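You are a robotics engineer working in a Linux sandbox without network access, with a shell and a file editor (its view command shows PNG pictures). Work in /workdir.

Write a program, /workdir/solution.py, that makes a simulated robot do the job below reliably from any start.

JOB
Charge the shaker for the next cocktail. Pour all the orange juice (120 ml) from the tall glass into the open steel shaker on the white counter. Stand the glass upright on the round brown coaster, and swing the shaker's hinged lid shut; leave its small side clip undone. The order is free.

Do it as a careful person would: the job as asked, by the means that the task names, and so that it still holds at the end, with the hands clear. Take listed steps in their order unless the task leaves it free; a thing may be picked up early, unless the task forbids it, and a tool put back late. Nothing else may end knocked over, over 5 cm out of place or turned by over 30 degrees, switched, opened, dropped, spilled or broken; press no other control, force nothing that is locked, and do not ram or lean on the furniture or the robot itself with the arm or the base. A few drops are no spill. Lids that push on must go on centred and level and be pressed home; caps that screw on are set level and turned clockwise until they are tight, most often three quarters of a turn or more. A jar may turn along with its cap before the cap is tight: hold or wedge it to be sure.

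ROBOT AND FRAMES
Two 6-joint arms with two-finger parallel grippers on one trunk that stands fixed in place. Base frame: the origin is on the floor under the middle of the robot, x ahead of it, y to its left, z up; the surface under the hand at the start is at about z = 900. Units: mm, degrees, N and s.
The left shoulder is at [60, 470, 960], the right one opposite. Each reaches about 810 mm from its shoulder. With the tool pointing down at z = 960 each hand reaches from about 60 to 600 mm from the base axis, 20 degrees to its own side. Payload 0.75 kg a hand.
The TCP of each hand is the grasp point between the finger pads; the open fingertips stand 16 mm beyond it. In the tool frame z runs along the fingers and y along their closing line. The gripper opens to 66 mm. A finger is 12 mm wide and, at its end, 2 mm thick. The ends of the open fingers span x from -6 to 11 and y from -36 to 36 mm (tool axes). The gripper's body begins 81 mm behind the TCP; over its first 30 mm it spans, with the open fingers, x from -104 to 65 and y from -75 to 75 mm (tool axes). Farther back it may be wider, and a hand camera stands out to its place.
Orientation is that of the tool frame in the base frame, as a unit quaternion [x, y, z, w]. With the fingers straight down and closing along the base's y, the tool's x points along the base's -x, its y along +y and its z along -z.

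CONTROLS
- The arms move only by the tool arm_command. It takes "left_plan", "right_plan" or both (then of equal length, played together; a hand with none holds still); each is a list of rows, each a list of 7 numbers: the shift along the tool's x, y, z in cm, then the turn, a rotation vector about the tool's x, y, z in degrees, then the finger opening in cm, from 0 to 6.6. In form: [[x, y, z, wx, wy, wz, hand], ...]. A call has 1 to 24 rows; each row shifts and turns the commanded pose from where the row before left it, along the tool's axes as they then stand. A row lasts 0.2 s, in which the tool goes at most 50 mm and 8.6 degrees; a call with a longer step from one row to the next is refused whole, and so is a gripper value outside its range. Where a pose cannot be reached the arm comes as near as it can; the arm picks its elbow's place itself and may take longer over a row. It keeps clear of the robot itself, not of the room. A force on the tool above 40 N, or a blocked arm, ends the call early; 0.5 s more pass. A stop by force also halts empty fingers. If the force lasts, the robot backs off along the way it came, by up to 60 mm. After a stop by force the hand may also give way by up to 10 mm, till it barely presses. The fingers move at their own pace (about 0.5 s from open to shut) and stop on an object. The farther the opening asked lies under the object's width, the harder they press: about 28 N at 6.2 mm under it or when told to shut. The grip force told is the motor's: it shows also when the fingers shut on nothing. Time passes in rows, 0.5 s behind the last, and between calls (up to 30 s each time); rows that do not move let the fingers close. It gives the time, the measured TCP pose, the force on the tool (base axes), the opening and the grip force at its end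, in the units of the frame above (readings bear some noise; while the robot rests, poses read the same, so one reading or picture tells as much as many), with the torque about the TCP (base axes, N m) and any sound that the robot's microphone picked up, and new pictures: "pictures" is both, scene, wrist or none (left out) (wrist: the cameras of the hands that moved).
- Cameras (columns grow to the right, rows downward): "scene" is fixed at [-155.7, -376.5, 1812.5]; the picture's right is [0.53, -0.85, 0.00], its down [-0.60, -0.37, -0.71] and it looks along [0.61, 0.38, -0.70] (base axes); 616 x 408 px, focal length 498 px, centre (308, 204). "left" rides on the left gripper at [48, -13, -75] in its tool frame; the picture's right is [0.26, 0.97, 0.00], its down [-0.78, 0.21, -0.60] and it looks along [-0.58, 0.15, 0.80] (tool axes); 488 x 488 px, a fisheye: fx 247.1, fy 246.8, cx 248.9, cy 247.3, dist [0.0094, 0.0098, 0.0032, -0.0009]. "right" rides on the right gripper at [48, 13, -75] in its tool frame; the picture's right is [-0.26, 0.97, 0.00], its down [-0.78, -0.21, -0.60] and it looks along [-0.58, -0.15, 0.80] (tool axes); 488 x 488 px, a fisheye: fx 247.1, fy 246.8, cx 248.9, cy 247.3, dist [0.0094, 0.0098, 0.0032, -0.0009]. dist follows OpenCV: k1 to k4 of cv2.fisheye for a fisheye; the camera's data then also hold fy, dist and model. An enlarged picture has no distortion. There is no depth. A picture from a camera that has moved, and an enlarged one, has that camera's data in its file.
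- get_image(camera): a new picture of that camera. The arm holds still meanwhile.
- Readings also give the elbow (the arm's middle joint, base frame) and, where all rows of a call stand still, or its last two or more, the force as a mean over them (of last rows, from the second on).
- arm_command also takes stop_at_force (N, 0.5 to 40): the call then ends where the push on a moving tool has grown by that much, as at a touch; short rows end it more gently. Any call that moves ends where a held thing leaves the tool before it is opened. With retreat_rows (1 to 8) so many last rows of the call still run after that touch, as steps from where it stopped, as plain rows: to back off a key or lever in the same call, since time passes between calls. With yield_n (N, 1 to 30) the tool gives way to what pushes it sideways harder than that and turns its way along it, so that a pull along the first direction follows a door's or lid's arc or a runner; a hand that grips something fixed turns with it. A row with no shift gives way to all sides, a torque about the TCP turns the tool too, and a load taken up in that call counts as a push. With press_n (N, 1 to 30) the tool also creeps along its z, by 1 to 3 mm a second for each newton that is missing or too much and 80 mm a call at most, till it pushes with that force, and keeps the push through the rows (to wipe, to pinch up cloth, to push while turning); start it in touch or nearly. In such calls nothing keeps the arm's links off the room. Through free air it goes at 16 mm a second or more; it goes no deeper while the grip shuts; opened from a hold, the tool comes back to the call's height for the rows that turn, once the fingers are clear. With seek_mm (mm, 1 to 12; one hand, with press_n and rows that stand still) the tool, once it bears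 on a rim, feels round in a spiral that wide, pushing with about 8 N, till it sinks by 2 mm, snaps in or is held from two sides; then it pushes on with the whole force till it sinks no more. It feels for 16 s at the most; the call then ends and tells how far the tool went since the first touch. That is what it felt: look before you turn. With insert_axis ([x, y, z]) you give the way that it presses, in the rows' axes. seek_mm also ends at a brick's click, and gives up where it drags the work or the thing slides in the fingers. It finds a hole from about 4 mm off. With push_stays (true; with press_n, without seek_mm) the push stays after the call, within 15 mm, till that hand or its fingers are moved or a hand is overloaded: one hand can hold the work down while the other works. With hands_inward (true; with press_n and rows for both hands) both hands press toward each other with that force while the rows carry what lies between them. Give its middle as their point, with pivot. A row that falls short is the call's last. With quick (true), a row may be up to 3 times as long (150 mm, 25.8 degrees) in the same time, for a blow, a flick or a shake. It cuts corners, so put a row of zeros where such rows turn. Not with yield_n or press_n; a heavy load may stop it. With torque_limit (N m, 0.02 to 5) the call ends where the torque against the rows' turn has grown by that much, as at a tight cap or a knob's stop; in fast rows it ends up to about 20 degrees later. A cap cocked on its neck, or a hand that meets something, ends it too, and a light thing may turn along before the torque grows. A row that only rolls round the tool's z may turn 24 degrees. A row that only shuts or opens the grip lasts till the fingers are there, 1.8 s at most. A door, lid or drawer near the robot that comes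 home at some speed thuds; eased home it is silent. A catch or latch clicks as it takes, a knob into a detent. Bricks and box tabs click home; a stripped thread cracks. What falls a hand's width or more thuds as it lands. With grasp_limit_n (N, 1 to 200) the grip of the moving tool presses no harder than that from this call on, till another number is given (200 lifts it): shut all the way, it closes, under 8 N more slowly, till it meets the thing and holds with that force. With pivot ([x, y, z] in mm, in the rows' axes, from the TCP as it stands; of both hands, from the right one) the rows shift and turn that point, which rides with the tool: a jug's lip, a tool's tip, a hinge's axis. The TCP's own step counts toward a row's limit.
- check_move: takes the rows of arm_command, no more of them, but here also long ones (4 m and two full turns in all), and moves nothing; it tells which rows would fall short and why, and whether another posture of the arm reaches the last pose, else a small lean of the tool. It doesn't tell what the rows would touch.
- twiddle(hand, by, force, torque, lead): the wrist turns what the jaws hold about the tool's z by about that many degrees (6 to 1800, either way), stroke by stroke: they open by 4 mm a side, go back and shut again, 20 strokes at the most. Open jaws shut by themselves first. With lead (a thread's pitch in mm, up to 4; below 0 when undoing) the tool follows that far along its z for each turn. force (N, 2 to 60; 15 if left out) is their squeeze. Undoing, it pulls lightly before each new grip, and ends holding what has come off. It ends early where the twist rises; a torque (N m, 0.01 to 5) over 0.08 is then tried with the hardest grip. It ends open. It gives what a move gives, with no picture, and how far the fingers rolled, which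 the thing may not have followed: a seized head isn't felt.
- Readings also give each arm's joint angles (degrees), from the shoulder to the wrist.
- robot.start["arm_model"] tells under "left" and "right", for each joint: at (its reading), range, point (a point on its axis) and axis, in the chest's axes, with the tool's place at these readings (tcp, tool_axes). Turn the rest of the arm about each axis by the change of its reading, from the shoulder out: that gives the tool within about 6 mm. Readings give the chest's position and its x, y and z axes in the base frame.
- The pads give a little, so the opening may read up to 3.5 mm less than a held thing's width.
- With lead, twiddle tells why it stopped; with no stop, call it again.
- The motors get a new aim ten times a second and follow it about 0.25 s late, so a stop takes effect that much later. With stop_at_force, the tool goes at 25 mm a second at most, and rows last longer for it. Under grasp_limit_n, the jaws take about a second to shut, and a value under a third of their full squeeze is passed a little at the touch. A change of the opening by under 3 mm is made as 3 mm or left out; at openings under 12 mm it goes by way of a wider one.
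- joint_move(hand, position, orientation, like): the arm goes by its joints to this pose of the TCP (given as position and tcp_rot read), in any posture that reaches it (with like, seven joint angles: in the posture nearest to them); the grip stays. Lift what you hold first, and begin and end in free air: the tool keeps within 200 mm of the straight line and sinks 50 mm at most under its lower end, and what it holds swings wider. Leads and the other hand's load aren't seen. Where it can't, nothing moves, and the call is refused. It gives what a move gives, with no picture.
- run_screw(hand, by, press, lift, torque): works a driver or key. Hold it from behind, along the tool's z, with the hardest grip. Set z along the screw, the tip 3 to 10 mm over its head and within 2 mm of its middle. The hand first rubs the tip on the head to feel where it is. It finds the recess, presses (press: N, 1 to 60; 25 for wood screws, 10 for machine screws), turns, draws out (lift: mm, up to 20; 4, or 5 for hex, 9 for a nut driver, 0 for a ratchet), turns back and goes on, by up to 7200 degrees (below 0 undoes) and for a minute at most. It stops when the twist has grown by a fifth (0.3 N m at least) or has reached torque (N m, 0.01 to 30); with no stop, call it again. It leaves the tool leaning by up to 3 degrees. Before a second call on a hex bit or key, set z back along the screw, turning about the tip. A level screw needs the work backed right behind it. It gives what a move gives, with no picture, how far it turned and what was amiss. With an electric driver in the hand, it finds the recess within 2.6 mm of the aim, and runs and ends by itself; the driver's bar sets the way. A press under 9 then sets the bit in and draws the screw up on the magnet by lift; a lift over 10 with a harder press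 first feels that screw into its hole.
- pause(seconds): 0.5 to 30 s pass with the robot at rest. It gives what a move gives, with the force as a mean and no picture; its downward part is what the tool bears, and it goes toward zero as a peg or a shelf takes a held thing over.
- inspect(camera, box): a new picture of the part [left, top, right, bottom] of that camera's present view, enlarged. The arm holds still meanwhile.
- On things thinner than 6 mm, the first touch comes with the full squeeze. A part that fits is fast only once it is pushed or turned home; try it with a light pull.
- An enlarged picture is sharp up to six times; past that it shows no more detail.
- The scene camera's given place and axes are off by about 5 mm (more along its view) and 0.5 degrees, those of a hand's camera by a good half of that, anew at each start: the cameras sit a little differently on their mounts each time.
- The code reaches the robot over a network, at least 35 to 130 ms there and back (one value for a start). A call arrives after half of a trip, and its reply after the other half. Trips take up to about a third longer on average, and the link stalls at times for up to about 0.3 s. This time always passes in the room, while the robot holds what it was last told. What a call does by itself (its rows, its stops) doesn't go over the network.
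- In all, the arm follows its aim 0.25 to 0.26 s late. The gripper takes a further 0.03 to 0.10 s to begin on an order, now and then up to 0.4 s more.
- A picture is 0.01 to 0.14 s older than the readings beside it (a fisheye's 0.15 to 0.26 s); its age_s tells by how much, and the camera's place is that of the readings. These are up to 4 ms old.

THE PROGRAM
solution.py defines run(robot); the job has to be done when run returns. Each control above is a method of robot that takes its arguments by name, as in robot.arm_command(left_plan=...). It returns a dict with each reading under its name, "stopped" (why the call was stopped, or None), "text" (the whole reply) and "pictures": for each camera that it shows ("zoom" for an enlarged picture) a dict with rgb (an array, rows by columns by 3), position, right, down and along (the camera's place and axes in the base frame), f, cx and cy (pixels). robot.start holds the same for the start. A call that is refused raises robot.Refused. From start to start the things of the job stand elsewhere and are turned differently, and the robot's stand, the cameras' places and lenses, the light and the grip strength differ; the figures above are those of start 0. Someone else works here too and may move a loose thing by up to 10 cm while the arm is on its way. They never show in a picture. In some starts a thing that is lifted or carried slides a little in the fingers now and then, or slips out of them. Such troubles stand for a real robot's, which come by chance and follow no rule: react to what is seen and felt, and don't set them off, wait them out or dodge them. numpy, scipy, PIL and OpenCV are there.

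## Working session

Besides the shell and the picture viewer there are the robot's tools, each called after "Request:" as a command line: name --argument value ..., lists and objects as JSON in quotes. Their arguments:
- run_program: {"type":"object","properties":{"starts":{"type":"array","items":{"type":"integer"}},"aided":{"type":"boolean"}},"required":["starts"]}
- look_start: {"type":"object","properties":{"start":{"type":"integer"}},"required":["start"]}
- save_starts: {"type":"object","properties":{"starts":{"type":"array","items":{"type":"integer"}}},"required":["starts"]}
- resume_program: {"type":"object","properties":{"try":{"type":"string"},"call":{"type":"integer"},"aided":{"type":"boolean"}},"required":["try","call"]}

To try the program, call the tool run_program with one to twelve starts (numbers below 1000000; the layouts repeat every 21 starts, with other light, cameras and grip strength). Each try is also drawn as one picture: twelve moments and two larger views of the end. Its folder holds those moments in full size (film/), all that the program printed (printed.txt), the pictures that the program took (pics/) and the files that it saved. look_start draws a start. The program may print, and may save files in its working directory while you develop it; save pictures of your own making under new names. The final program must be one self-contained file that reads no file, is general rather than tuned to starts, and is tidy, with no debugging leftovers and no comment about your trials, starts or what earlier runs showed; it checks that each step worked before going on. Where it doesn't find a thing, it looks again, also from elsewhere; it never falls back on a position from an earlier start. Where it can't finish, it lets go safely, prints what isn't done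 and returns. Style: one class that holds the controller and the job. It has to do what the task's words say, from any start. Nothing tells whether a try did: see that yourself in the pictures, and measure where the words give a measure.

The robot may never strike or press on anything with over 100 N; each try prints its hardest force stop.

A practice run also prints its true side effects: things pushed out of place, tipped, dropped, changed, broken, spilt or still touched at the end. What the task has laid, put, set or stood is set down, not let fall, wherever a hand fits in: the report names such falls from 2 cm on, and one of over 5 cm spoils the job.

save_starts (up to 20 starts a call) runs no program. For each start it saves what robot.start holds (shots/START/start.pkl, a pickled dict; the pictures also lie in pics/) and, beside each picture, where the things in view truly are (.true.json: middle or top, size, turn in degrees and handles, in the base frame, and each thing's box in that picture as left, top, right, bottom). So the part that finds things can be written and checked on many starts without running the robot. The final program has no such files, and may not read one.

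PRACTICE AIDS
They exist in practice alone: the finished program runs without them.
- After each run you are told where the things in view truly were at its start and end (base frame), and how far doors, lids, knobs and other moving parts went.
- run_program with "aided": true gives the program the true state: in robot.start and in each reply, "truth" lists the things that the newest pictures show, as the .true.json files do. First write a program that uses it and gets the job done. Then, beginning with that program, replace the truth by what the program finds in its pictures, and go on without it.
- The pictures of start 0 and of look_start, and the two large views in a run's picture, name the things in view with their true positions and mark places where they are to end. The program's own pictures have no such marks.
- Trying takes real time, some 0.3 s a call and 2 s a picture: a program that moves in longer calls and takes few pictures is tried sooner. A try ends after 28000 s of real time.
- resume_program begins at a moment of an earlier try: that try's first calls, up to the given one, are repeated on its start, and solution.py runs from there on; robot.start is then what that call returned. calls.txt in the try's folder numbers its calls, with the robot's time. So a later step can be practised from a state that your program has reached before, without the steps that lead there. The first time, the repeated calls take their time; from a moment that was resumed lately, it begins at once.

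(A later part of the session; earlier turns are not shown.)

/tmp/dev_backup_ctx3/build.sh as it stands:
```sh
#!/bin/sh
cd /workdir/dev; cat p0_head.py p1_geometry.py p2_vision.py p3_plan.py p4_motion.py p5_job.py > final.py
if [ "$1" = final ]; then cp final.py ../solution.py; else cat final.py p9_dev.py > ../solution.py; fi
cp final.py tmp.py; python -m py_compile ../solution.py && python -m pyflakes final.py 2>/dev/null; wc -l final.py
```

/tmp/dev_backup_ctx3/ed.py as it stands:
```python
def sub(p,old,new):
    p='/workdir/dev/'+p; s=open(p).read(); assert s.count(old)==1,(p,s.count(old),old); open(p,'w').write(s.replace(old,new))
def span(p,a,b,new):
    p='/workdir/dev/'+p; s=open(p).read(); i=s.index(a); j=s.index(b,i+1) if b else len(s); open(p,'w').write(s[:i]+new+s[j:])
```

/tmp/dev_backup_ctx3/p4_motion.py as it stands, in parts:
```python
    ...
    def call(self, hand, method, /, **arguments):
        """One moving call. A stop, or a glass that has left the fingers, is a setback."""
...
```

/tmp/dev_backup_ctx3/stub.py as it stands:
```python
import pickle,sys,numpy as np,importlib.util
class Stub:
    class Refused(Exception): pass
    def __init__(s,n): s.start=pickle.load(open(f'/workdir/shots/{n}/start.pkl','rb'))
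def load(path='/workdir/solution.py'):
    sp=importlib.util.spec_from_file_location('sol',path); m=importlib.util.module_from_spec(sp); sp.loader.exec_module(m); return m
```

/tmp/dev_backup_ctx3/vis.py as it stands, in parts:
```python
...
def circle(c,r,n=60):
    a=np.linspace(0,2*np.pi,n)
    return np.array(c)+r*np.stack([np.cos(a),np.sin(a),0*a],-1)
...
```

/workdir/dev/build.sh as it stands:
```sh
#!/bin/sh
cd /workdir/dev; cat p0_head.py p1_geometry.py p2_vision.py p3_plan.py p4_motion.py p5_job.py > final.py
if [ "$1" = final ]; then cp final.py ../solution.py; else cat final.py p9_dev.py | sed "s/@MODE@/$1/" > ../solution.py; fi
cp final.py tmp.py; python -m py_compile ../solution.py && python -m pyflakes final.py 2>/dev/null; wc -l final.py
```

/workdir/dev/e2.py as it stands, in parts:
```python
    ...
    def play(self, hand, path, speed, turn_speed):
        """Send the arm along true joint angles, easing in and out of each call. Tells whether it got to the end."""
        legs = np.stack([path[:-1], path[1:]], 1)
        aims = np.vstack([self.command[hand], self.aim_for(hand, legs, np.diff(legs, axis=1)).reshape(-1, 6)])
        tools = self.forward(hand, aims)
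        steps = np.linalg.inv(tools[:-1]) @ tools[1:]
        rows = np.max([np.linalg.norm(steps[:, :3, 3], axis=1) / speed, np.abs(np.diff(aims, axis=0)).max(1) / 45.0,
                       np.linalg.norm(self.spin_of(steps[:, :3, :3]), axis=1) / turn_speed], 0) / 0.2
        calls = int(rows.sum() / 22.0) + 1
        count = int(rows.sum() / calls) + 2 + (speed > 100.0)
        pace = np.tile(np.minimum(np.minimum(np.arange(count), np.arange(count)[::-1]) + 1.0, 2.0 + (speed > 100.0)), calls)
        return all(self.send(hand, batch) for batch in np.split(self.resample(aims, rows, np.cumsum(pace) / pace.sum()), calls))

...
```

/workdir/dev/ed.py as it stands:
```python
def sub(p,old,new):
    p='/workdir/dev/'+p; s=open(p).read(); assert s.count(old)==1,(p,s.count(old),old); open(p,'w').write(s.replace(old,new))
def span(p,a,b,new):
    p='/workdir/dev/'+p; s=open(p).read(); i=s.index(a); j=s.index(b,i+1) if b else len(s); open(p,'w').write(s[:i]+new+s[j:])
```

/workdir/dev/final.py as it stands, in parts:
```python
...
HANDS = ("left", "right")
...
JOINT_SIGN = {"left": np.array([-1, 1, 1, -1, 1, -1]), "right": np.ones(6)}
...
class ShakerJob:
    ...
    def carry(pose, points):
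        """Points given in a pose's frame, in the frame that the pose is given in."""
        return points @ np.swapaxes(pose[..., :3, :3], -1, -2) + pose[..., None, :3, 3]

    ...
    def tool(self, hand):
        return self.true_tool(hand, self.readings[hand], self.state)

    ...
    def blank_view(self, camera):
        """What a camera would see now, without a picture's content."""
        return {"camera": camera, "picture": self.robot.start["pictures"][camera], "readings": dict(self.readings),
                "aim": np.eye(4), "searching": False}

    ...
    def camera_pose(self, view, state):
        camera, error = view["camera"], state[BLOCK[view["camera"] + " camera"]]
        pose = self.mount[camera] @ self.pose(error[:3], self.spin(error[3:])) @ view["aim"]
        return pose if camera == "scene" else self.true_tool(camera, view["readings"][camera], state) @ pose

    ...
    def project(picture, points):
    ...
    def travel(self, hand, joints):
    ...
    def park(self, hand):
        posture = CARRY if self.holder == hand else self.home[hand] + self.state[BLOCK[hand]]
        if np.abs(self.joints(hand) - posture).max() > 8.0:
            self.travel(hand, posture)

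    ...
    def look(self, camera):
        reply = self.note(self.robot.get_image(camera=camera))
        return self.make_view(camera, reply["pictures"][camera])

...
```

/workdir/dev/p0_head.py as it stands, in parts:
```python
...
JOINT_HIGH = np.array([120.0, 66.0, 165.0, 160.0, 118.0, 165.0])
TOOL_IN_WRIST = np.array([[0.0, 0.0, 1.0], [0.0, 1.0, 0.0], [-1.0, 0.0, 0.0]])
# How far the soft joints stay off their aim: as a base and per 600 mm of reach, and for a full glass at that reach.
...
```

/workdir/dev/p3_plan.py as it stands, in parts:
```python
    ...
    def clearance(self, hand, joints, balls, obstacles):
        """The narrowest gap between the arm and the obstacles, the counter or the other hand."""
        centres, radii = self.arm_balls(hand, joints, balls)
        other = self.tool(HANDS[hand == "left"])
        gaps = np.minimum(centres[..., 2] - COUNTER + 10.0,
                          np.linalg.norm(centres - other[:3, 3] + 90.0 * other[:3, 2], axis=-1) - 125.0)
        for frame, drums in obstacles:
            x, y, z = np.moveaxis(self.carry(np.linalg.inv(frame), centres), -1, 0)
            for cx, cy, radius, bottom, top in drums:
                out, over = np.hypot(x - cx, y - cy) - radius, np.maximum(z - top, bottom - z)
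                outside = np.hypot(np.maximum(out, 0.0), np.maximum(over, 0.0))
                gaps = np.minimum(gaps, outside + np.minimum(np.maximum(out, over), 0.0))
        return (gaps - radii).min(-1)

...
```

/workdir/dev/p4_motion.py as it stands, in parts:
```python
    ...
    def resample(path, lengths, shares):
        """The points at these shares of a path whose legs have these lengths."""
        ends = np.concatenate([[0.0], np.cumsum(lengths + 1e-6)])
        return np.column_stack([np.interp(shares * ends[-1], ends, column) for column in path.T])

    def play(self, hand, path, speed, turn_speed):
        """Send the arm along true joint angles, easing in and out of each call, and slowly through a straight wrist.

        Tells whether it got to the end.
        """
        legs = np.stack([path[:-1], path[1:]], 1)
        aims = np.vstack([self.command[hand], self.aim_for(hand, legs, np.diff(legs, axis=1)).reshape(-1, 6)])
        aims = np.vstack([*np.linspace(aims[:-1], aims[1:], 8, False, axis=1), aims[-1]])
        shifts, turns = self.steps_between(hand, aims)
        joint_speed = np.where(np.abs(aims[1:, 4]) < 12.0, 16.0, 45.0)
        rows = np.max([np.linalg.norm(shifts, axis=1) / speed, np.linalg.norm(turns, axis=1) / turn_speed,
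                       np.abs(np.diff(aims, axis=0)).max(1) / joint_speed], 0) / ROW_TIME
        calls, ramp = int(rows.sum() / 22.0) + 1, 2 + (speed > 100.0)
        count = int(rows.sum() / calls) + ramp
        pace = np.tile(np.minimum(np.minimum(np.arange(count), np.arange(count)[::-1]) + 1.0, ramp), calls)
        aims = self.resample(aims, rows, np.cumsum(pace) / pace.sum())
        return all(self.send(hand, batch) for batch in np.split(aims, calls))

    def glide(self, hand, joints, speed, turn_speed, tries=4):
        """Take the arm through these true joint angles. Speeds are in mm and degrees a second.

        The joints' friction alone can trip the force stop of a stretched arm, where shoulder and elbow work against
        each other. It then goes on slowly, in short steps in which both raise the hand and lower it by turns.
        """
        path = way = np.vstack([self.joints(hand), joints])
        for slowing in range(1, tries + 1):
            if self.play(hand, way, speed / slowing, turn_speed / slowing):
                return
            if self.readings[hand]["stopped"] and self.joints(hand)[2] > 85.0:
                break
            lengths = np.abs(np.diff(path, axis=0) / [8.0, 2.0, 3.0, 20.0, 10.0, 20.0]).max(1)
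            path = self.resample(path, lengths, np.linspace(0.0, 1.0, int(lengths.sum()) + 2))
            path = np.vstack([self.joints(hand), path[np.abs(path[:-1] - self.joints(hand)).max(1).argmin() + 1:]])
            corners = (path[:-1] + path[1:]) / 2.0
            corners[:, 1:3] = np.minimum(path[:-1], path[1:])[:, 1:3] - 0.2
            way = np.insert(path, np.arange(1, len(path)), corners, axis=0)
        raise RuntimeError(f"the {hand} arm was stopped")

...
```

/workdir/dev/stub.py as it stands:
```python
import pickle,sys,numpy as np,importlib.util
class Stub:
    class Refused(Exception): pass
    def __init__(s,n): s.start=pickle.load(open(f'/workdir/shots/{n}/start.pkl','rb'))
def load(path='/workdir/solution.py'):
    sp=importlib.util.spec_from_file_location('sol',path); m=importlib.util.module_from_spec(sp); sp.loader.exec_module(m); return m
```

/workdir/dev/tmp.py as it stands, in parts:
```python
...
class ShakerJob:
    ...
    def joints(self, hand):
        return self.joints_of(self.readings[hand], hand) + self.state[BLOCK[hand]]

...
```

```bash
cd /workdir/dev; cat > /tmp/e3.py <<'EOF'
from ed import *
sub('p4_motion.py','''        aims = self.resample(aims, rows, np.cumsum(pace) / pace.sum())
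''','''        aims = self.resample(aims, rows, np.cumsum(pace) / pace.sum())
        aims[:, 4] = np.copysign(np.maximum(np.abs(aims[:, 4]), 0.7), aims[:, 4])
''')
sub('p4_motion.py','''        """Send the arm along true joint angles, easing in and out of each call, and slowly through a straight wrist.

        Tells whether it got to the end.
''','''        """Send the arm along true joint angles, easing in and out of each call. Tells whether it got to the end.

        Where the wrist is straight its joints line up: that is passed slowly, and no row ends right on it.
''')
sub('p4_motion.py','''            if self.readings[hand]["stopped"] and self.joints(hand)[2] > 85.0:
''','''            stopped = self.readings[hand]["stopped"]
            if stopped and self.joints(hand)[2] > 85.0:
''')
sub('p4_motion.py','''            way = np.insert(path, np.arange(1, len(path)), corners, axis=0)
''','''            way = np.insert(path, np.arange(1, len(path)), corners, axis=0) if stopped else path
''')
EOF
PYTHONPATH=. python /tmp/e3.py && ./build.sh
python - <<'EOF'
import cv2,numpy as np
a=[cv2.imread(f'/workdir/shots/0/pics/000_{c}.png') for c in('left','right')]
im=np.hstack(a); im=(255*(im/255.)**0.5).astype(np.uint8); cv2.imwrite('/tmp/v.png',cv2.resize(im,None,fx=1.4,fy=1.4))
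EOF
ls /workdir/runs/022_start38/film
```

```text
1273 final.py
00_0s.png
01_7s.png
02_14s.png
03_19s.png
04_24s.png
05_30s.png
06_30s.png
07_39s.png
08_45s.png
09_50s.png
10_55s.png
11_59s.png
```

View /workdir/runs/022_start38/film.png

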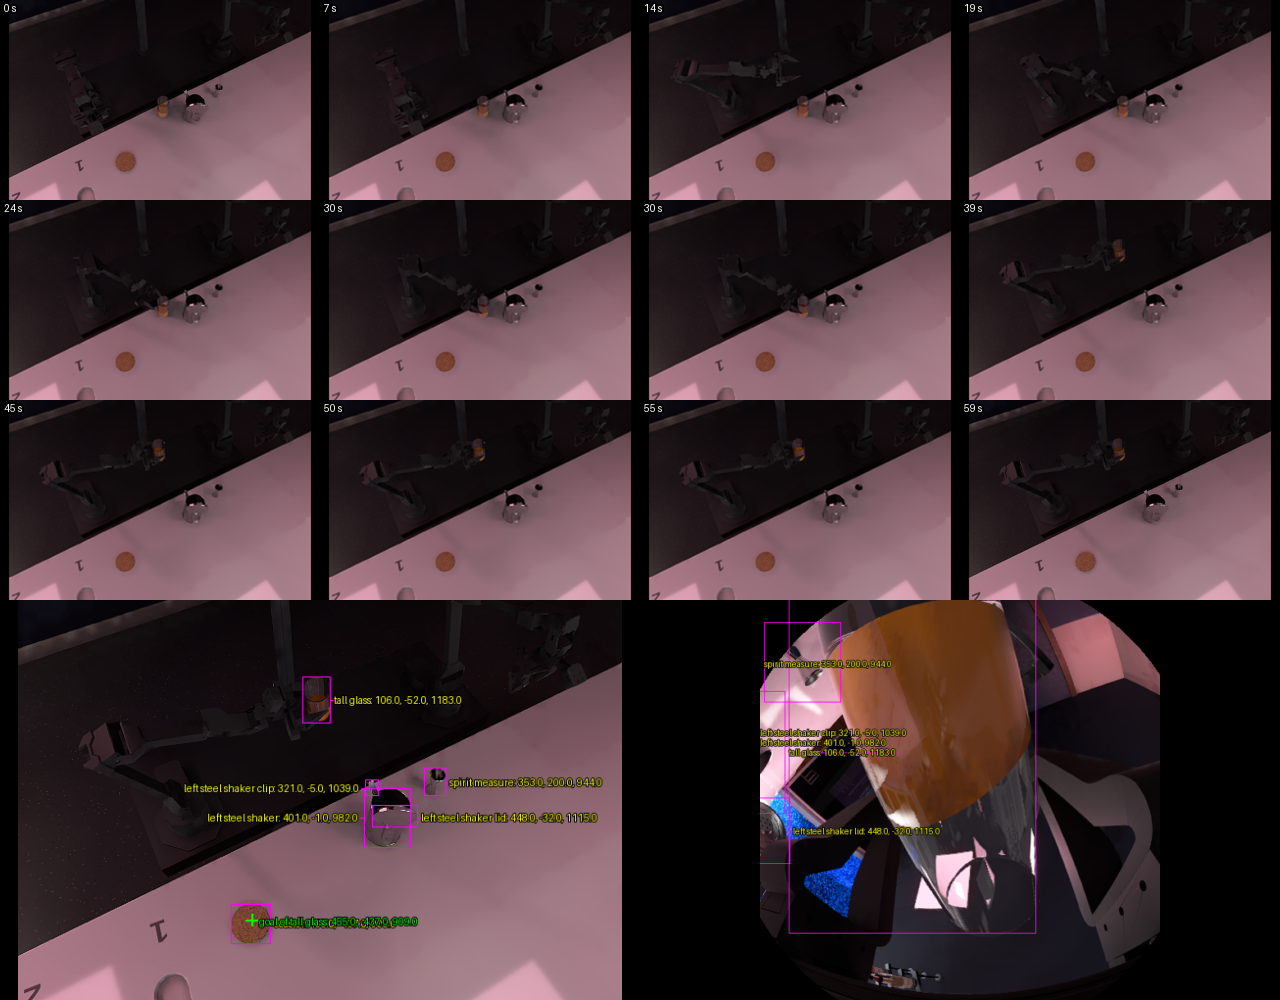

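```bash
cd /workdir/dev; cat > t_post.py <<'EOF'
import sys,pickle,cv2,numpy as np
from stub import *
M=load('/workdir/dev/final.py'); ims=[]
for s in (0,5):
  J=M.ShakerJob(Stub(s))
  for c in ('left','right'):
    v=J.blank_view(c); im=(255*(v['picture']['rgb'][...,::-1]/255.)**0.45).astype(np.uint8); im=cv2.resize(im,None,fx=1.4,fy=1.4)
    Tc=np.linalg.inv(J.camera_pose(v,J.state))
    for x,col in ((0,(0,0,255)),(-100,(0,255,0)),(-200,(255,0,0))):
        P=np.array([[x,0,z] for z in range(800,1300,20)],float); Q=J.carry(Tc,P); px=J.project(v['picture'],Q)*1.4
        for p in px: cv2.circle(im,tuple(p.astype(int)),1,col,-1)
    ims.append(im)
cv2.imwrite('/tmp/v.png',np.vstack([np.hstack(ims[:2]),np.hstack(ims[2:])]))
EOF
python t_post.py
```

```text
(no output)
```

View /tmp/v.png

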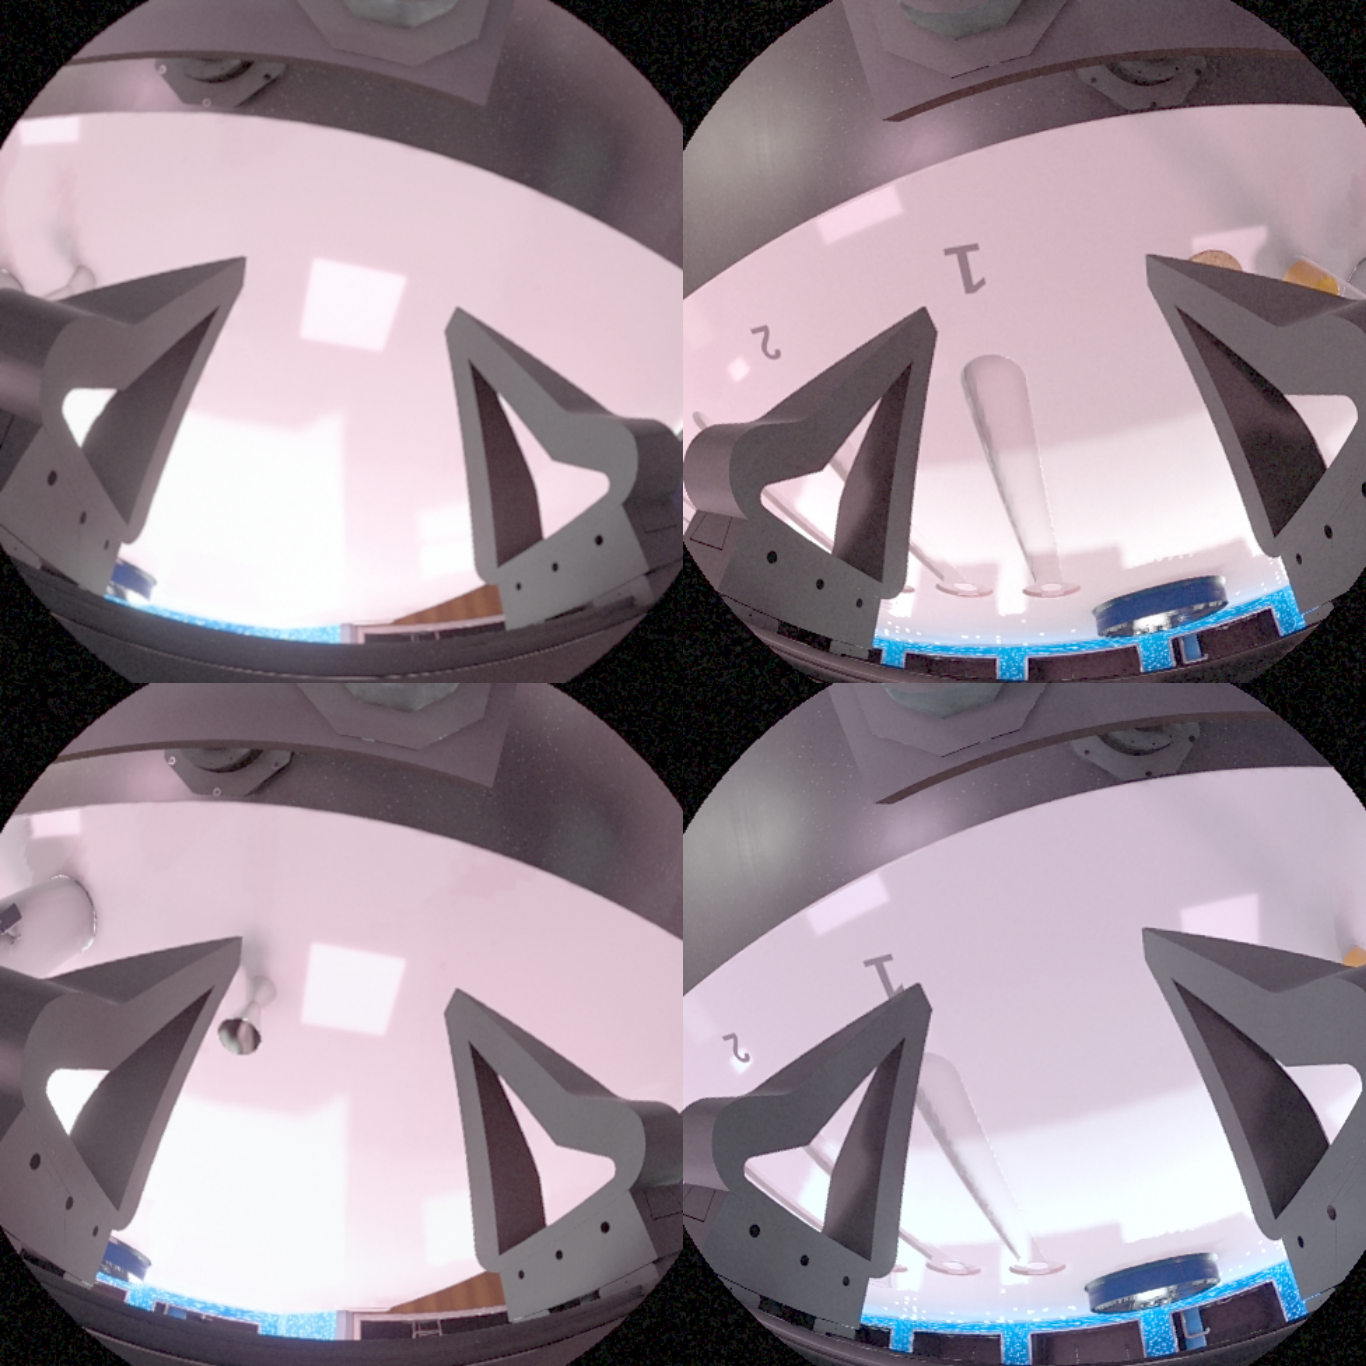

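```bash
cd /workdir/dev; cat final.py > ../solution.py; cat >> ../solution.py <<'EOF'
def run(robot):
    import pickle
    J=ShakerJob(robot); out=[]
    for h in HANDS:
        J.travel(h,np.array([88.,-40,100,0,20,0])*JOINT_SIGN[h]); v=J.look(h); out.append((v['picture'],J.camera_pose(v,J.state))); print(J.tool(h)[:3,3]); J.park(h)
    pickle.dump(out,open('post.pkl','wb'))
EOF
```

```text
(no output)
```

Request:
run_program --starts '[0]' --aided true

```text
start 0: the program ran to its end; ended at 20 s after 6 calls; force stops 0; side effects: none; picture: runs/023_start0/film.png
truly, at the start (base frame, mm): tall glass middle [460.0, -163.0, 975.0], turned -169.0 degrees; left steel shaker middle [501.0, 2.0, 982.0], turned 12.0 degrees; coaster middle [452.0, -294.0, 903.0], turned -42.0 degrees; left steel shaker lid middle [489.0, 58.0, 1115.0], turned to 95.0 degrees (shut 0.0, open 105.0); spirit measure middle [450.0, 168.0, 944.0], turned -90.0 degrees
truly, at the end (base frame, mm): tall glass middle [460.0, -163.0, 975.0], turned -169.0 degrees; left steel shaker middle [501.0, 2.0, 982.0], turned 12.0 degrees; coaster middle [452.0, -294.0, 903.0], turned -42.0 degrees; left steel shaker lid middle [489.0, 58.0, 1115.0], turned to 95.0 degrees (shut 0.0, open 105.0); spirit measure middle [450.0, 168.0, 944.0], turned -90.0 degrees
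truly, parts that move: left steel shaker lid turns from 0 (shut) to 105 (open) degrees: 95 at the start, 95 to 95 on the way, 95 at the end
[  67.3  163.5 1413.8]
[  67.7 -162.1 1413.2]
```

```bash
cd /workdir/dev; ./build.sh; cat > t_post.py <<'EOF'
import sys,pickle,cv2,numpy as np
from stub import *
M=load('/workdir/dev/final.py'); J=M.ShakerJob(Stub(0)); ims=[]
for pic,C in pickle.load(open('/workdir/runs/023_start0/post.pkl','rb')):
    im=(255*(pic['rgb'][...,::-1]/255.)**0.4).astype(np.uint8); im=cv2.resize(im,None,fx=1.4,fy=1.4)
    Tc=np.linalg.inv(C)
    for x,col in ((0,(0,0,255)),(-100,(0,255,0)),(-200,(255,0,0))):
        P=np.array([[x,0,z] for z in range(900,1700,20)],float); Q=J.carry(Tc,P); px=J.project(pic,Q)*1.4
        for p in px: cv2.circle(im,tuple(p.astype(int)),2,col,-1)
    ims.append(im)
cv2.imwrite('/tmp/v.png',np.hstack(ims))
EOF
python t_post.py
```

```text
1273 final.py
```

View /tmp/v.png

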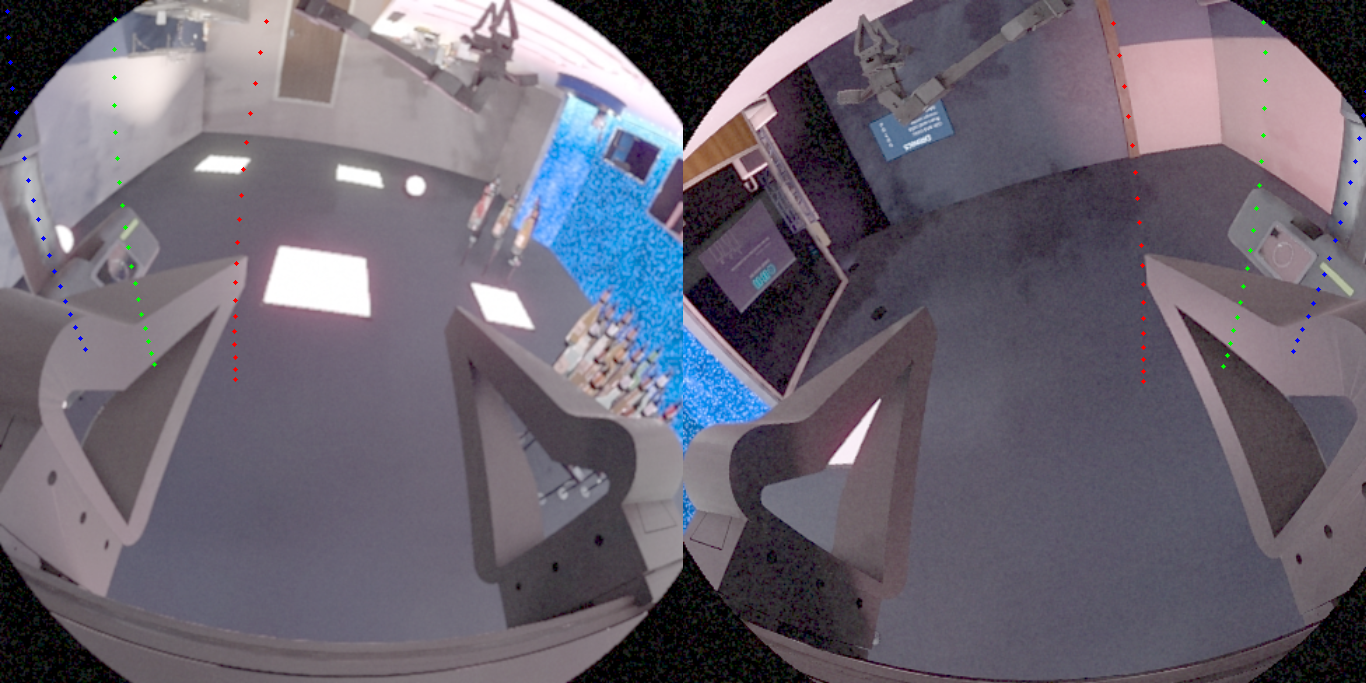

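```bash
cd /workdir/dev; cat > /tmp/e4.py <<'EOF'
from ed import *
sub('p3_plan.py','''        """The narrowest gap between the arm and the obstacles, the counter or the other hand."""''','''        """The narrowest gap between the arm and the obstacles, the counter, the other hand or the robot's post."""''')
sub('p3_plan.py','''        for frame, drums in obstacles:
            x, y, z =''','''        for frame, drums in obstacles + [(np.eye(4), [POST])]:
            x, y, z =''')
sub('p0_head.py','''TOOL_IN_WRIST = ''','''POST = (-170.0, 0.0, 110.0, 0.0, 1800.0)
TOOL_IN_WRIST = ''')
EOF
PYTHONPATH=. python /tmp/e4.py && ./build.sh
```

```text
1274 final.py
```

Request:
run_program --starts '[1044,2145,3246,4347,5448,6549,7650,8751,9852,10953,12054,13155]'

```text
start 1044: the program ran to its end; ended at 134 s after 79 calls; force stops 0; side effects: none; picture: runs/024_start1044/film.png
truly, at the start (base frame, mm): tall glass middle [432.0, -181.0, 975.0], turned -52.0 degrees; left steel shaker middle [406.0, -22.0, 982.0], turned 171.0 degrees; coaster middle [617.0, -299.0, 903.0], turned 94.0 degrees; left steel shaker lid middle [397.0, -77.0, 1115.0], turned to 95.0 degrees (shut 0.0, open 105.0); spirit measure middle [500.0, 213.0, 944.0], turned -90.0 degrees; left steel shaker clip middle [370.0, 49.0, 1039.0], turned to 50.0 degrees (shut 0.0, open 50.0)
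truly, at the end (base frame, mm): tall glass middle [620.0, -297.0, 981.0], turned -59.0 degrees; left steel shaker middle [406.0, -22.0, 982.0], turned 171.0 degrees; coaster middle [617.0, -299.0, 903.0], turned 94.0 degrees; left steel shaker lid middle [407.0, -16.0, 1058.0], turned to -0.0 degrees (shut 0.0, open 105.0); spirit measure middle [500.0, 213.0, 944.0], turned -90.0 degrees; left steel shaker clip middle [370.0, 49.0, 1039.0], turned to 50.0 degrees (shut 0.0, open 50.0)
truly, parts that move: left steel shaker lid turns from 0 (shut) to 105 (open) degrees: 95 at the start, -0 to 95 on the way, -0 at the end; left steel shaker clip turns from 0 (shut) to 50 (open) degrees: 50 at the start, 50 to 50 on the way, 50 at the end

start 2145: the program ran to its end; ended at 246 s after 157 calls; force stops 0; side effects: none; picture: runs/024_start2145/film.png
truly, at the start (base frame, mm): tall glass middle [357.0, -114.0, 975.0], turned 1.0 degrees; left steel shaker middle [516.0, 50.0, 982.0], turned 145.0 degrees; coaster middle [581.0, -225.0, 903.0], turned 54.0 degrees; left steel shaker lid middle [483.0, 5.0, 1115.0], turned to 95.0 degrees (shut 0.0, open 105.0); spirit measure middle [404.0, 200.0, 944.0], turned -90.0 degrees; left steel shaker clip middle [515.0, 130.0, 1039.0], turned to 50.0 degrees (shut 0.0, open 50.0)
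truly, at the end (base frame, mm): tall glass middle [582.0, -226.0, 981.0], turned -45.0 degrees; left steel shaker middle [516.0, 50.0, 982.0], turned 145.0 degrees; coaster middle [582.0, -225.0, 903.0], turned 54.0 degrees; left steel shaker lid middle [519.0, 55.0, 1058.0], turned to -0.0 degrees (shut 0.0, open 105.0); spirit measure middle [404.0, 200.0, 944.0], turned -90.0 degrees; left steel shaker clip middle [515.0, 130.0, 1039.0], turned to 50.0 degrees (shut 0.0, open 50.0)
truly, parts that move: left steel shaker lid turns from 0 (shut) to 105 (open) degrees: 95 at the start, -0 to 95 on the way, -0 at the end; left steel shaker clip turns from 0 (shut) to 50 (open) degrees: 50 at the start, 50 to 50 on the way, 50 at the end

start 3246: the program ran to its end; ended at 120 s after 81 calls; force stops 0; side effects: none; picture: runs/024_start3246/film.png
truly, at the start (base frame, mm): tall glass middle [392.0, -120.0, 975.0], turned 50.0 degrees; left steel shaker middle [493.0, 67.0, 982.0], turned -130.0 degrees; coaster middle [545.0, -387.0, 903.0], turned 171.0 degrees; left steel shaker lid middle [536.0, 31.0, 1115.0], turned to 95.0 degrees (shut 0.0, open 105.0); spirit measure middle [364.0, 200.0, 944.0], turned -90.0 degrees; left steel shaker clip middle [414.0, 74.0, 1039.0], turned to 50.0 degrees (shut 0.0, open 50.0)
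truly, at the end (base frame, mm): tall glass middle [545.0, -386.0, 981.0], turned 26.0 degrees; left steel shaker middle [493.0, 67.0, 982.0], turned -131.0 degrees; coaster middle [546.0, -389.0, 903.0], turned 171.0 degrees; left steel shaker lid middle [489.0, 71.0, 1058.0], turned to -0.0 degrees (shut 0.0, open 105.0); spirit measure middle [364.0, 200.0, 944.0], turned -90.0 degrees; left steel shaker clip middle [414.0, 74.0, 1039.0], turned to 50.0 degrees (shut 0.0, open 50.0)
truly, parts that move: left steel shaker lid turns from 0 (shut) to 105 (open) degrees: 95 at the start, -0 to 95 on the way, -0 at the end; left steel shaker clip turns from 0 (shut) to 50 (open) degrees: 50 at the start, 50 to 50 on the way, 50 at the end

start 4347: the program ran to its end; ended at 119 s after 77 calls; force stops 0; side effects: none; picture: runs/024_start4347/film.png
truly, at the start (base frame, mm): tall glass middle [460.0, -163.0, 975.0], turned -169.0 degrees; left steel shaker middle [501.0, 2.0, 982.0], turned 12.0 degrees; coaster middle [452.0, -294.0, 903.0], turned -42.0 degrees; left steel shaker lid middle [489.0, 58.0, 1115.0], turned to 95.0 degrees (shut 0.0, open 105.0); spirit measure middle [450.0, 168.0, 944.0], turned -90.0 degrees
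truly, at the end (base frame, mm): tall glass middle [455.0, -294.0, 981.0], turned 161.0 degrees; left steel shaker middle [501.0, 2.0, 982.0], turned 12.0 degrees; coaster middle [453.0, -294.0, 903.0], turned -41.0 degrees; left steel shaker lid middle [502.0, -3.0, 1058.0], turned to -0.0 degrees (shut 0.0, open 105.0); spirit measure middle [450.0, 168.0, 944.0], turned -90.0 degrees
truly, parts that move: left steel shaker lid turns from 0 (shut) to 105 (open) degrees: 95 at the start, -0 to 95 on the way, -0 at the end; left steel shaker clip turns from 0 (shut) to 50 (open) degrees: 50 at the start, 50 to 50 on the way, 50 at the end

start 5448: the program ran to its end; ended at 117 s after 76 calls; force stops 0; side effects: none; picture: runs/024_start5448/film.png
truly, at the start (base frame, mm): tall glass middle [401.0, -250.0, 975.0], turned 148.0 degrees; left steel shaker middle [329.0, 92.0, 982.0], turned 84.0 degrees; coaster middle [635.0, -231.0, 903.0], turned 162.0 degrees; left steel shaker lid middle [273.0, 98.0, 1115.0], turned to 95.0 degrees (shut 0.0, open 105.0); left steel shaker clip middle [399.0, 131.0, 1039.0], turned to 50.0 degrees (shut 0.0, open 50.0); spirit measure middle [450.0, 201.0, 944.0], turned -90.0 degrees
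truly, at the end (base frame, mm): tall glass middle [638.0, -228.0, 981.0], turned 107.0 degrees; left steel shaker middle [329.0, 92.0, 982.0], turned 84.0 degrees; coaster middle [636.0, -231.0, 903.0], turned 162.0 degrees; left steel shaker lid middle [335.0, 91.0, 1058.0], turned to -0.0 degrees (shut 0.0, open 105.0); left steel shaker clip middle [399.0, 131.0, 1039.0], turned to 50.0 degrees (shut 0.0, open 50.0); spirit measure middle [450.0, 201.0, 944.0], turned -90.0 degrees
truly, parts that move: left steel shaker lid turns from 0 (shut) to 105 (open) degrees: 95 at the start, -0 to 95 on the way, -0 at the end; left steel shaker clip turns from 0 (shut) to 50 (open) degrees: 50 at the start, 50 to 50 on the way, 50 at the end

start 6549: the program ran to its end; ended at 131 s after 83 calls; force stops 0; side effects: none; picture: runs/024_start6549/film.png
truly, at the start (base frame, mm): tall glass middle [468.0, -248.0, 975.0], turned 150.0 degrees; left steel shaker middle [491.0, 66.0, 982.0], turned 168.0 degrees; coaster middle [648.0, -302.0, 903.0], turned -9.0 degrees; left steel shaker lid middle [478.0, 10.0, 1115.0], turned to 95.0 degrees (shut 0.0, open 105.0); spirit measure middle [450.0, 293.0, 944.0], turned -90.0 degrees; left steel shaker clip middle [460.0, 139.0, 1039.0], turned to 50.0 degrees (shut 0.0, open 50.0)
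truly, at the end (base frame, mm): tall glass middle [648.0, -296.0, 981.0], turned 136.0 degrees; left steel shaker middle [491.0, 66.0, 982.0], turned 168.0 degrees; coaster middle [649.0, -302.0, 903.0], turned -9.0 degrees; left steel shaker lid middle [492.0, 71.0, 1058.0], turned to -0.0 degrees (shut 0.0, open 105.0); spirit measure middle [450.0, 293.0, 944.0], turned -90.0 degrees; left steel shaker clip middle [460.0, 139.0, 1039.0], turned to 50.0 degrees (shut 0.0, open 50.0)
truly, parts that move: left steel shaker lid turns from 0 (shut) to 105 (open) degrees: 95 at the start, -0 to 95 on the way, -0 at the end; left steel shaker clip turns from 0 (shut) to 50 (open) degrees: 50 at the start, 50 to 50 on the way, 50 at the end

start 7650: the program ran to its end; ended at 121 s after 79 calls; force stops 0; side effects: none; picture: runs/024_start7650/film.png
truly, at the start (base frame, mm): tall glass middle [362.0, -203.0, 975.0], turned -108.0 degrees; left steel shaker middle [431.0, -78.0, 982.0], turned -163.0 degrees; coaster middle [504.0, -375.0, 903.0], turned 16.0 degrees; left steel shaker lid middle [447.0, -132.0, 1115.0], turned to 95.0 degrees (shut 0.0, open 105.0); spirit measure middle [331.0, 200.0, 944.0], turned -90.0 degrees
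truly, at the end (base frame, mm): tall glass middle [508.0, -373.0, 981.0], turned -120.0 degrees; left steel shaker middle [431.0, -78.0, 982.0], turned -163.0 degrees; coaster middle [505.0, -374.0, 903.0], turned 15.0 degrees; left steel shaker lid middle [429.0, -73.0, 1058.0], turned to -0.0 degrees (shut 0.0, open 105.0); spirit measure middle [331.0, 200.0, 944.0], turned -90.0 degrees
truly, parts that move: left steel shaker lid turns from 0 (shut) to 105 (open) degrees: 95 at the start, -0 to 95 on the way, -0 at the end; left steel shaker clip turns from 0 (shut) to 50 (open) degrees: 50 at the start, 50 to 50 on the way, 50 at the end

start 8751: the program ran to its end; ended at 125 s after 81 calls; force stops 0; side effects: none; picture: runs/024_start8751/film.png
truly, at the start (base frame, mm): tall glass middle [432.0, -181.0, 975.0], turned -52.0 degrees; left steel shaker middle [406.0, -22.0, 982.0], turned 171.0 degrees; coaster middle [617.0, -299.0, 903.0], turned 94.0 degrees; left steel shaker lid middle [397.0, -77.0, 1115.0], turned to 95.0 degrees (shut 0.0, open 105.0); spirit measure middle [500.0, 213.0, 944.0], turned -90.0 degrees; left steel shaker clip middle [370.0, 49.0, 1039.0], turned to 50.0 degrees (shut 0.0, open 50.0)
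truly, at the end (base frame, mm): tall glass middle [620.0, -297.0, 981.0], turned -63.0 degrees; left steel shaker middle [406.0, -22.0, 982.0], turned 171.0 degrees; coaster middle [617.0, -299.0, 903.0], turned 94.0 degrees; left steel shaker lid middle [407.0, -16.0, 1058.0], turned to -0.0 degrees (shut 0.0, open 105.0); spirit measure middle [500.0, 213.0, 944.0], turned -90.0 degrees; left steel shaker clip middle [370.0, 49.0, 1039.0], turned to 50.0 degrees (shut 0.0, open 50.0)
truly, parts that move: left steel shaker lid turns from 0 (shut) to 105 (open) degrees: 95 at the start, -0 to 95 on the way, -0 at the end; left steel shaker clip turns from 0 (shut) to 50 (open) degrees: 50 at the start, 50 to 50 on the way, 50 at the end

start 9852: the program ran to its end; ended at 180 s after 121 calls; force stops 0; side effects: none; picture: runs/024_start9852/film.png
truly, at the start (base frame, mm): tall glass middle [357.0, -114.0, 975.0], turned 1.0 degrees; left steel shaker middle [516.0, 50.0, 982.0], turned 145.0 degrees; coaster middle [581.0, -225.0, 903.0], turned 54.0 degrees; left steel shaker lid middle [483.0, 5.0, 1115.0], turned to 95.0 degrees (shut 0.0, open 105.0); spirit measure middle [404.0, 200.0, 944.0], turned -90.0 degrees; left steel shaker clip middle [515.0, 130.0, 1039.0], turned to 50.0 degrees (shut 0.0, open 50.0)
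truly, at the end (base frame, mm): tall glass middle [585.0, -224.0, 981.0], turned -35.0 degrees; left steel shaker middle [516.0, 50.0, 982.0], turned 145.0 degrees; coaster middle [582.0, -225.0, 903.0], turned 54.0 degrees; left steel shaker lid middle [519.0, 55.0, 1058.0], turned to -0.0 degrees (shut 0.0, open 105.0); spirit measure middle [404.0, 200.0, 944.0], turned -90.0 degrees; left steel shaker clip middle [515.0, 130.0, 1039.0], turned to 50.0 degrees (shut 0.0, open 50.0)
truly, parts that move: left steel shaker lid turns from 0 (shut) to 105 (open) degrees: 95 at the start, -0 to 95 on the way, -0 at the end; left steel shaker clip turns from 0 (shut) to 50 (open) degrees: 50 at the start, 50 to 50 on the way, 50 at the end

start 10953: the program ran to its end; ended at 123 s after 81 calls; force stops 0; side effects: none; picture: runs/024_start10953/film.png
truly, at the start (base frame, mm): tall glass middle [392.0, -120.0, 975.0], turned 50.0 degrees; left steel shaker middle [493.0, 67.0, 982.0], turned -130.0 degrees; coaster middle [545.0, -387.0, 903.0], turned 171.0 degrees; left steel shaker lid middle [536.0, 31.0, 1115.0], turned to 95.0 degrees (shut 0.0, open 105.0); spirit measure middle [364.0, 200.0, 944.0], turned -90.0 degrees; left steel shaker clip middle [414.0, 74.0, 1039.0], turned to 50.0 degrees (shut 0.0, open 50.0)
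truly, at the end (base frame, mm): tall glass middle [546.0, -387.0, 981.0], turned 26.0 degrees; left steel shaker middle [493.0, 67.0, 982.0], turned -131.0 degrees; coaster middle [545.0, -388.0, 903.0], turned 171.0 degrees; left steel shaker lid middle [489.0, 71.0, 1058.0], turned to -0.0 degrees (shut 0.0, open 105.0); spirit measure middle [364.0, 200.0, 944.0], turned -90.0 degrees; left steel shaker clip middle [414.0, 74.0, 1039.0], turned to 50.0 degrees (shut 0.0, open 50.0)
truly, parts that move: left steel shaker lid turns from 0 (shut) to 105 (open) degrees: 95 at the start, -0 to 95 on the way, -0 at the end; left steel shaker clip turns from 0 (shut) to 50 (open) degrees: 50 at the start, 50 to 50 on the way, 50 at the end

start 12054: the program ran to its end; ended at 117 s after 82 calls; force stops 0; side effects: none; picture: runs/024_start12054/film.png
truly, at the start (base frame, mm): tall glass middle [460.0, -163.0, 975.0], turned -169.0 degrees; left steel shaker middle [501.0, 2.0, 982.0], turned 12.0 degrees; coaster middle [452.0, -294.0, 903.0], turned -42.0 degrees; left steel shaker lid middle [489.0, 58.0, 1115.0], turned to 95.0 degrees (shut 0.0, open 105.0); spirit measure middle [450.0, 168.0, 944.0], turned -90.0 degrees
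truly, at the end (base frame, mm): tall glass middle [456.0, -291.0, 981.0], turned 155.0 degrees; left steel shaker middle [501.0, 2.0, 982.0], turned 12.0 degrees; coaster middle [452.0, -295.0, 903.0], turned -42.0 degrees; left steel shaker lid middle [502.0, -3.0, 1058.0], turned to -0.0 degrees (shut 0.0, open 105.0); spirit measure middle [450.0, 168.0, 944.0], turned -90.0 degrees
truly, parts that move: left steel shaker lid turns from 0 (shut) to 105 (open) degrees: 95 at the start, -0 to 95 on the way, -0 at the end; left steel shaker clip turns from 0 (shut) to 50 (open) degrees: 50 at the start, 50 to 50 on the way, 50 at the end

start 13155: the program ran to its end; ended at 117 s after 80 calls; force stops 0; side effects: none; picture: runs/024_start13155/film.png
truly, at the start (base frame, mm): tall glass middle [401.0, -250.0, 975.0], turned 148.0 degrees; left steel shaker middle [329.0, 92.0, 982.0], turned 84.0 degrees; coaster middle [635.0, -231.0, 903.0], turned 162.0 degrees; left steel shaker lid middle [273.0, 98.0, 1115.0], turned to 95.0 degrees (shut 0.0, open 105.0); left steel shaker clip middle [399.0, 131.0, 1039.0], turned to 50.0 degrees (shut 0.0, open 50.0); spirit measure middle [450.0, 201.0, 944.0], turned -90.0 degrees
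truly, at the end (base frame, mm): tall glass middle [632.0, -230.0, 981.0], turned 106.0 degrees; left steel shaker middle [329.0, 92.0, 982.0], turned 84.0 degrees; coaster middle [636.0, -231.0, 903.0], turned 162.0 degrees; left steel shaker lid middle [335.0, 91.0, 1058.0], turned to -0.0 degrees (shut 0.0, open 105.0); left steel shaker clip middle [399.0, 131.0, 1039.0], turned to 50.0 degrees (shut 0.0, open 50.0); spirit measure middle [450.0, 201.0, 944.0], turned -90.0 degrees
truly, parts that move: left steel shaker lid turns from 0 (shut) to 105 (open) degrees: 95 at the start, -0 to 95 on the way, -0 at the end; left steel shaker clip turns from 0 (shut) to 50 (open) degrees: 50 at the start, 50 to 50 on the way, 50 at the end
```

```bash
cd /workdir; grep -E "PRINT|CRASH|REFUSED|STOP|out of reach" runs/024_*/dev.txt | cut -c1-200; grep -c " search" runs/024_*/dev.txt | tr '\n' ' ';  grep -E "orange" runs/024_*/dev.txt | awk '{printf "%s ", $NF}'; echo; cut -c1-170 runs/024_start2145/dev.txt | grep -vE "fit|lid read" | head -50
```

```text
runs/024_start2145/dev.txt:[26 34s] PRINT Setback in pour_juice: the glass has slid in the fingers
runs/024_start1044/dev.txt:1 runs/024_start10953/dev.txt:1 runs/024_start12054/dev.txt:1 runs/024_start13155/dev.txt:1 runs/024_start2145/dev.txt:1 runs/024_start3246/dev.txt:1 runs/024_start4347/dev.txt:1 runs/024_start5448/dev.txt:1 runs/024_start6549/dev.txt:1 runs/024_start7650/dev.txt:1 runs/024_start8751/dev.txt:1 runs/024_start9852/dev.txt:1 0.55 -0.03 0.64 -0.03 0.61 -0.03 0.81 -0.03 0.51 -0.03 0.68 -0.03 0.65 -0.02 0.77 -0.03 0.63 -0.03 0.75 -0.03 0.52 -0.03 0.64 -0.03 
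[0 0s] survey
[0 0s] search glass shaker coaster measure
[4 0s]   match glass scene 40.0 m 0.89 sh 1.00 
[5 0s]   match shaker scene 40.0 m 0.77 sh 1.00 
[6 0s]   match coaster scene 40.0 m 0.92 sh 1.00 
[7 0s]   match measure scene 40.0 m 0.79 sh 1.00 
[7 0s] pour_juice
[10 0s]  plan {'cost': 2, 'hand': 'left', 'gap': 21, 'bearing': -75}  [-53  19 114  33 -42 -24] [-58  30  85  42 -26 -37]
[10 0s] take_glass
[12 17s]  travel left [-53  19 114  33 -42 -24] off [-0.1 -0.7 -0.4  0.4  1.2  0.2]
[26 34s] PRINT Setback in pour_juice: the glass has slid in the fingers
[26 34s] pour_juice
[28 34s] put_down left
[30 34s]  plan {'cost': 2, 'hand': 'left', 'gap': 27, 'bearing': -72}  [-51  10 116  35 -38 -27] [-54  17  97  42 -27 -37]
[32 42s]  travel left [-54  17  97  42 -27 -37] off [-0.   0.1 -0.   0.9  0.6 -0. ]
[32 42s] lower_glass
[48 68s]  travel left [  1 -19  90  -2 108   0] off [-0.1 -0.3 -0.4  0.  -0.1 -0.1]
[49 68s]  plan {'cost': 1, 'hand': 'left', 'gap': 21, 'bearing': -59}  [-59  10 128   0 -43   0] [-59  21 101   0 -27   0]
[49 68s] take_glass
[51 75s]  travel left [-59  10 128   0 -43   0] off [ 0.1 -0.4 -0.4 -0.1  0.4  0.7]
[71 97s]  plan {'cost': 7, 'hand': 'left', 'gap': 24, 'bearing': -74, 'side': -65, 'offset': 0}  [-19  31  59 -83  55  86] [-39  17  76  25  17  95]
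[73 106s]  travel left [-19  31  59 -83  55  86] off [ 0.1 -0.9 -0.2  1.7 -0.3 -0.4]
[75 106s]   orange 0.51
[89 136s]   orange -0.03
[89 136s] stand_glass
[90 136s] put_down right
[92 136s]  plan {'cost': 2, 'hand': 'left', 'gap': 28, 'bearing': -71}  [-51  15 117  35 -38 -25] [-54  21  98  42 -26 -37]
[94 149s]  travel left [-54  21  98  42 -26 -37] off [ 0.1 -0.2 -0.3  0.6  0.5  0.4]
[94 149s] lower_glass
[107 170s]  travel left [  1 -19  90  -2 109   0] off [ 0.  -0.7  0.3  0.2 -0.3  0.2]
[108 170s]  plan {'cost': 1, 'hand': 'right', 'gap': 21, 'bearing': 53}  [ 53  -3 147   0 -48   0] [ 53   6 123   0 -34   0]
[108 170s] take_glass
[110 178s]  travel right [ 53  -3 147   0 -48   0] off [-0.  -0.3 -0.3  0.3  0.1 -0.7]
[112 179s]   match glass right 15.0 m 0.37 sh 0.71 
[114 181s]   match glass right 15.0 m 0.54 sh 0.65 
[117 184s]   match glass right 15.0 m 0.50 sh 0.75 
[119 185s]   match glass right 15.0 m 0.47 sh 0.81 
[123 193s]  plan {'cost': 0, 'hand': 'right', 'gap': 27, 'bearing': 25}  [ 25   8 128   0 -41   0] [ 25  14 110   0 -28   0]
[124 197s]  travel right [ 25  14 110   0 -28   0] off [-0.  -0.3 -0.6 -0.1  0.6 -0.3]
[125 197s] lower_glass
[139 219s]  travel right [ -1 -19  91   1 109  -2] off [ 0.  -0.2 -0.2  0.2 -0.3  0. ]
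[141 219s] shut_lid
[142 219s]  plan {'cost': 2, 'hand': 'left', 'gap': 17, 'bearing': -32, 'pitch': 25} [ 0  0 40] [-60  21  66  42  39 -47] [-42  18  77  14  34 -17]
[144 226s]  travel left [-60  21  66  42  39 -47] off [-0.1 -0.9  0.8  0.4  0.1 -0.3]
[150 237s] TEXT heard: click
[152 243s]  travel left [  1 -20  91  -3 109   0] off [-0.4 -0.1  0.2  0.  -0.4 -0.2]
[154 245s] clear_away
[157 245s] cpu 20
```

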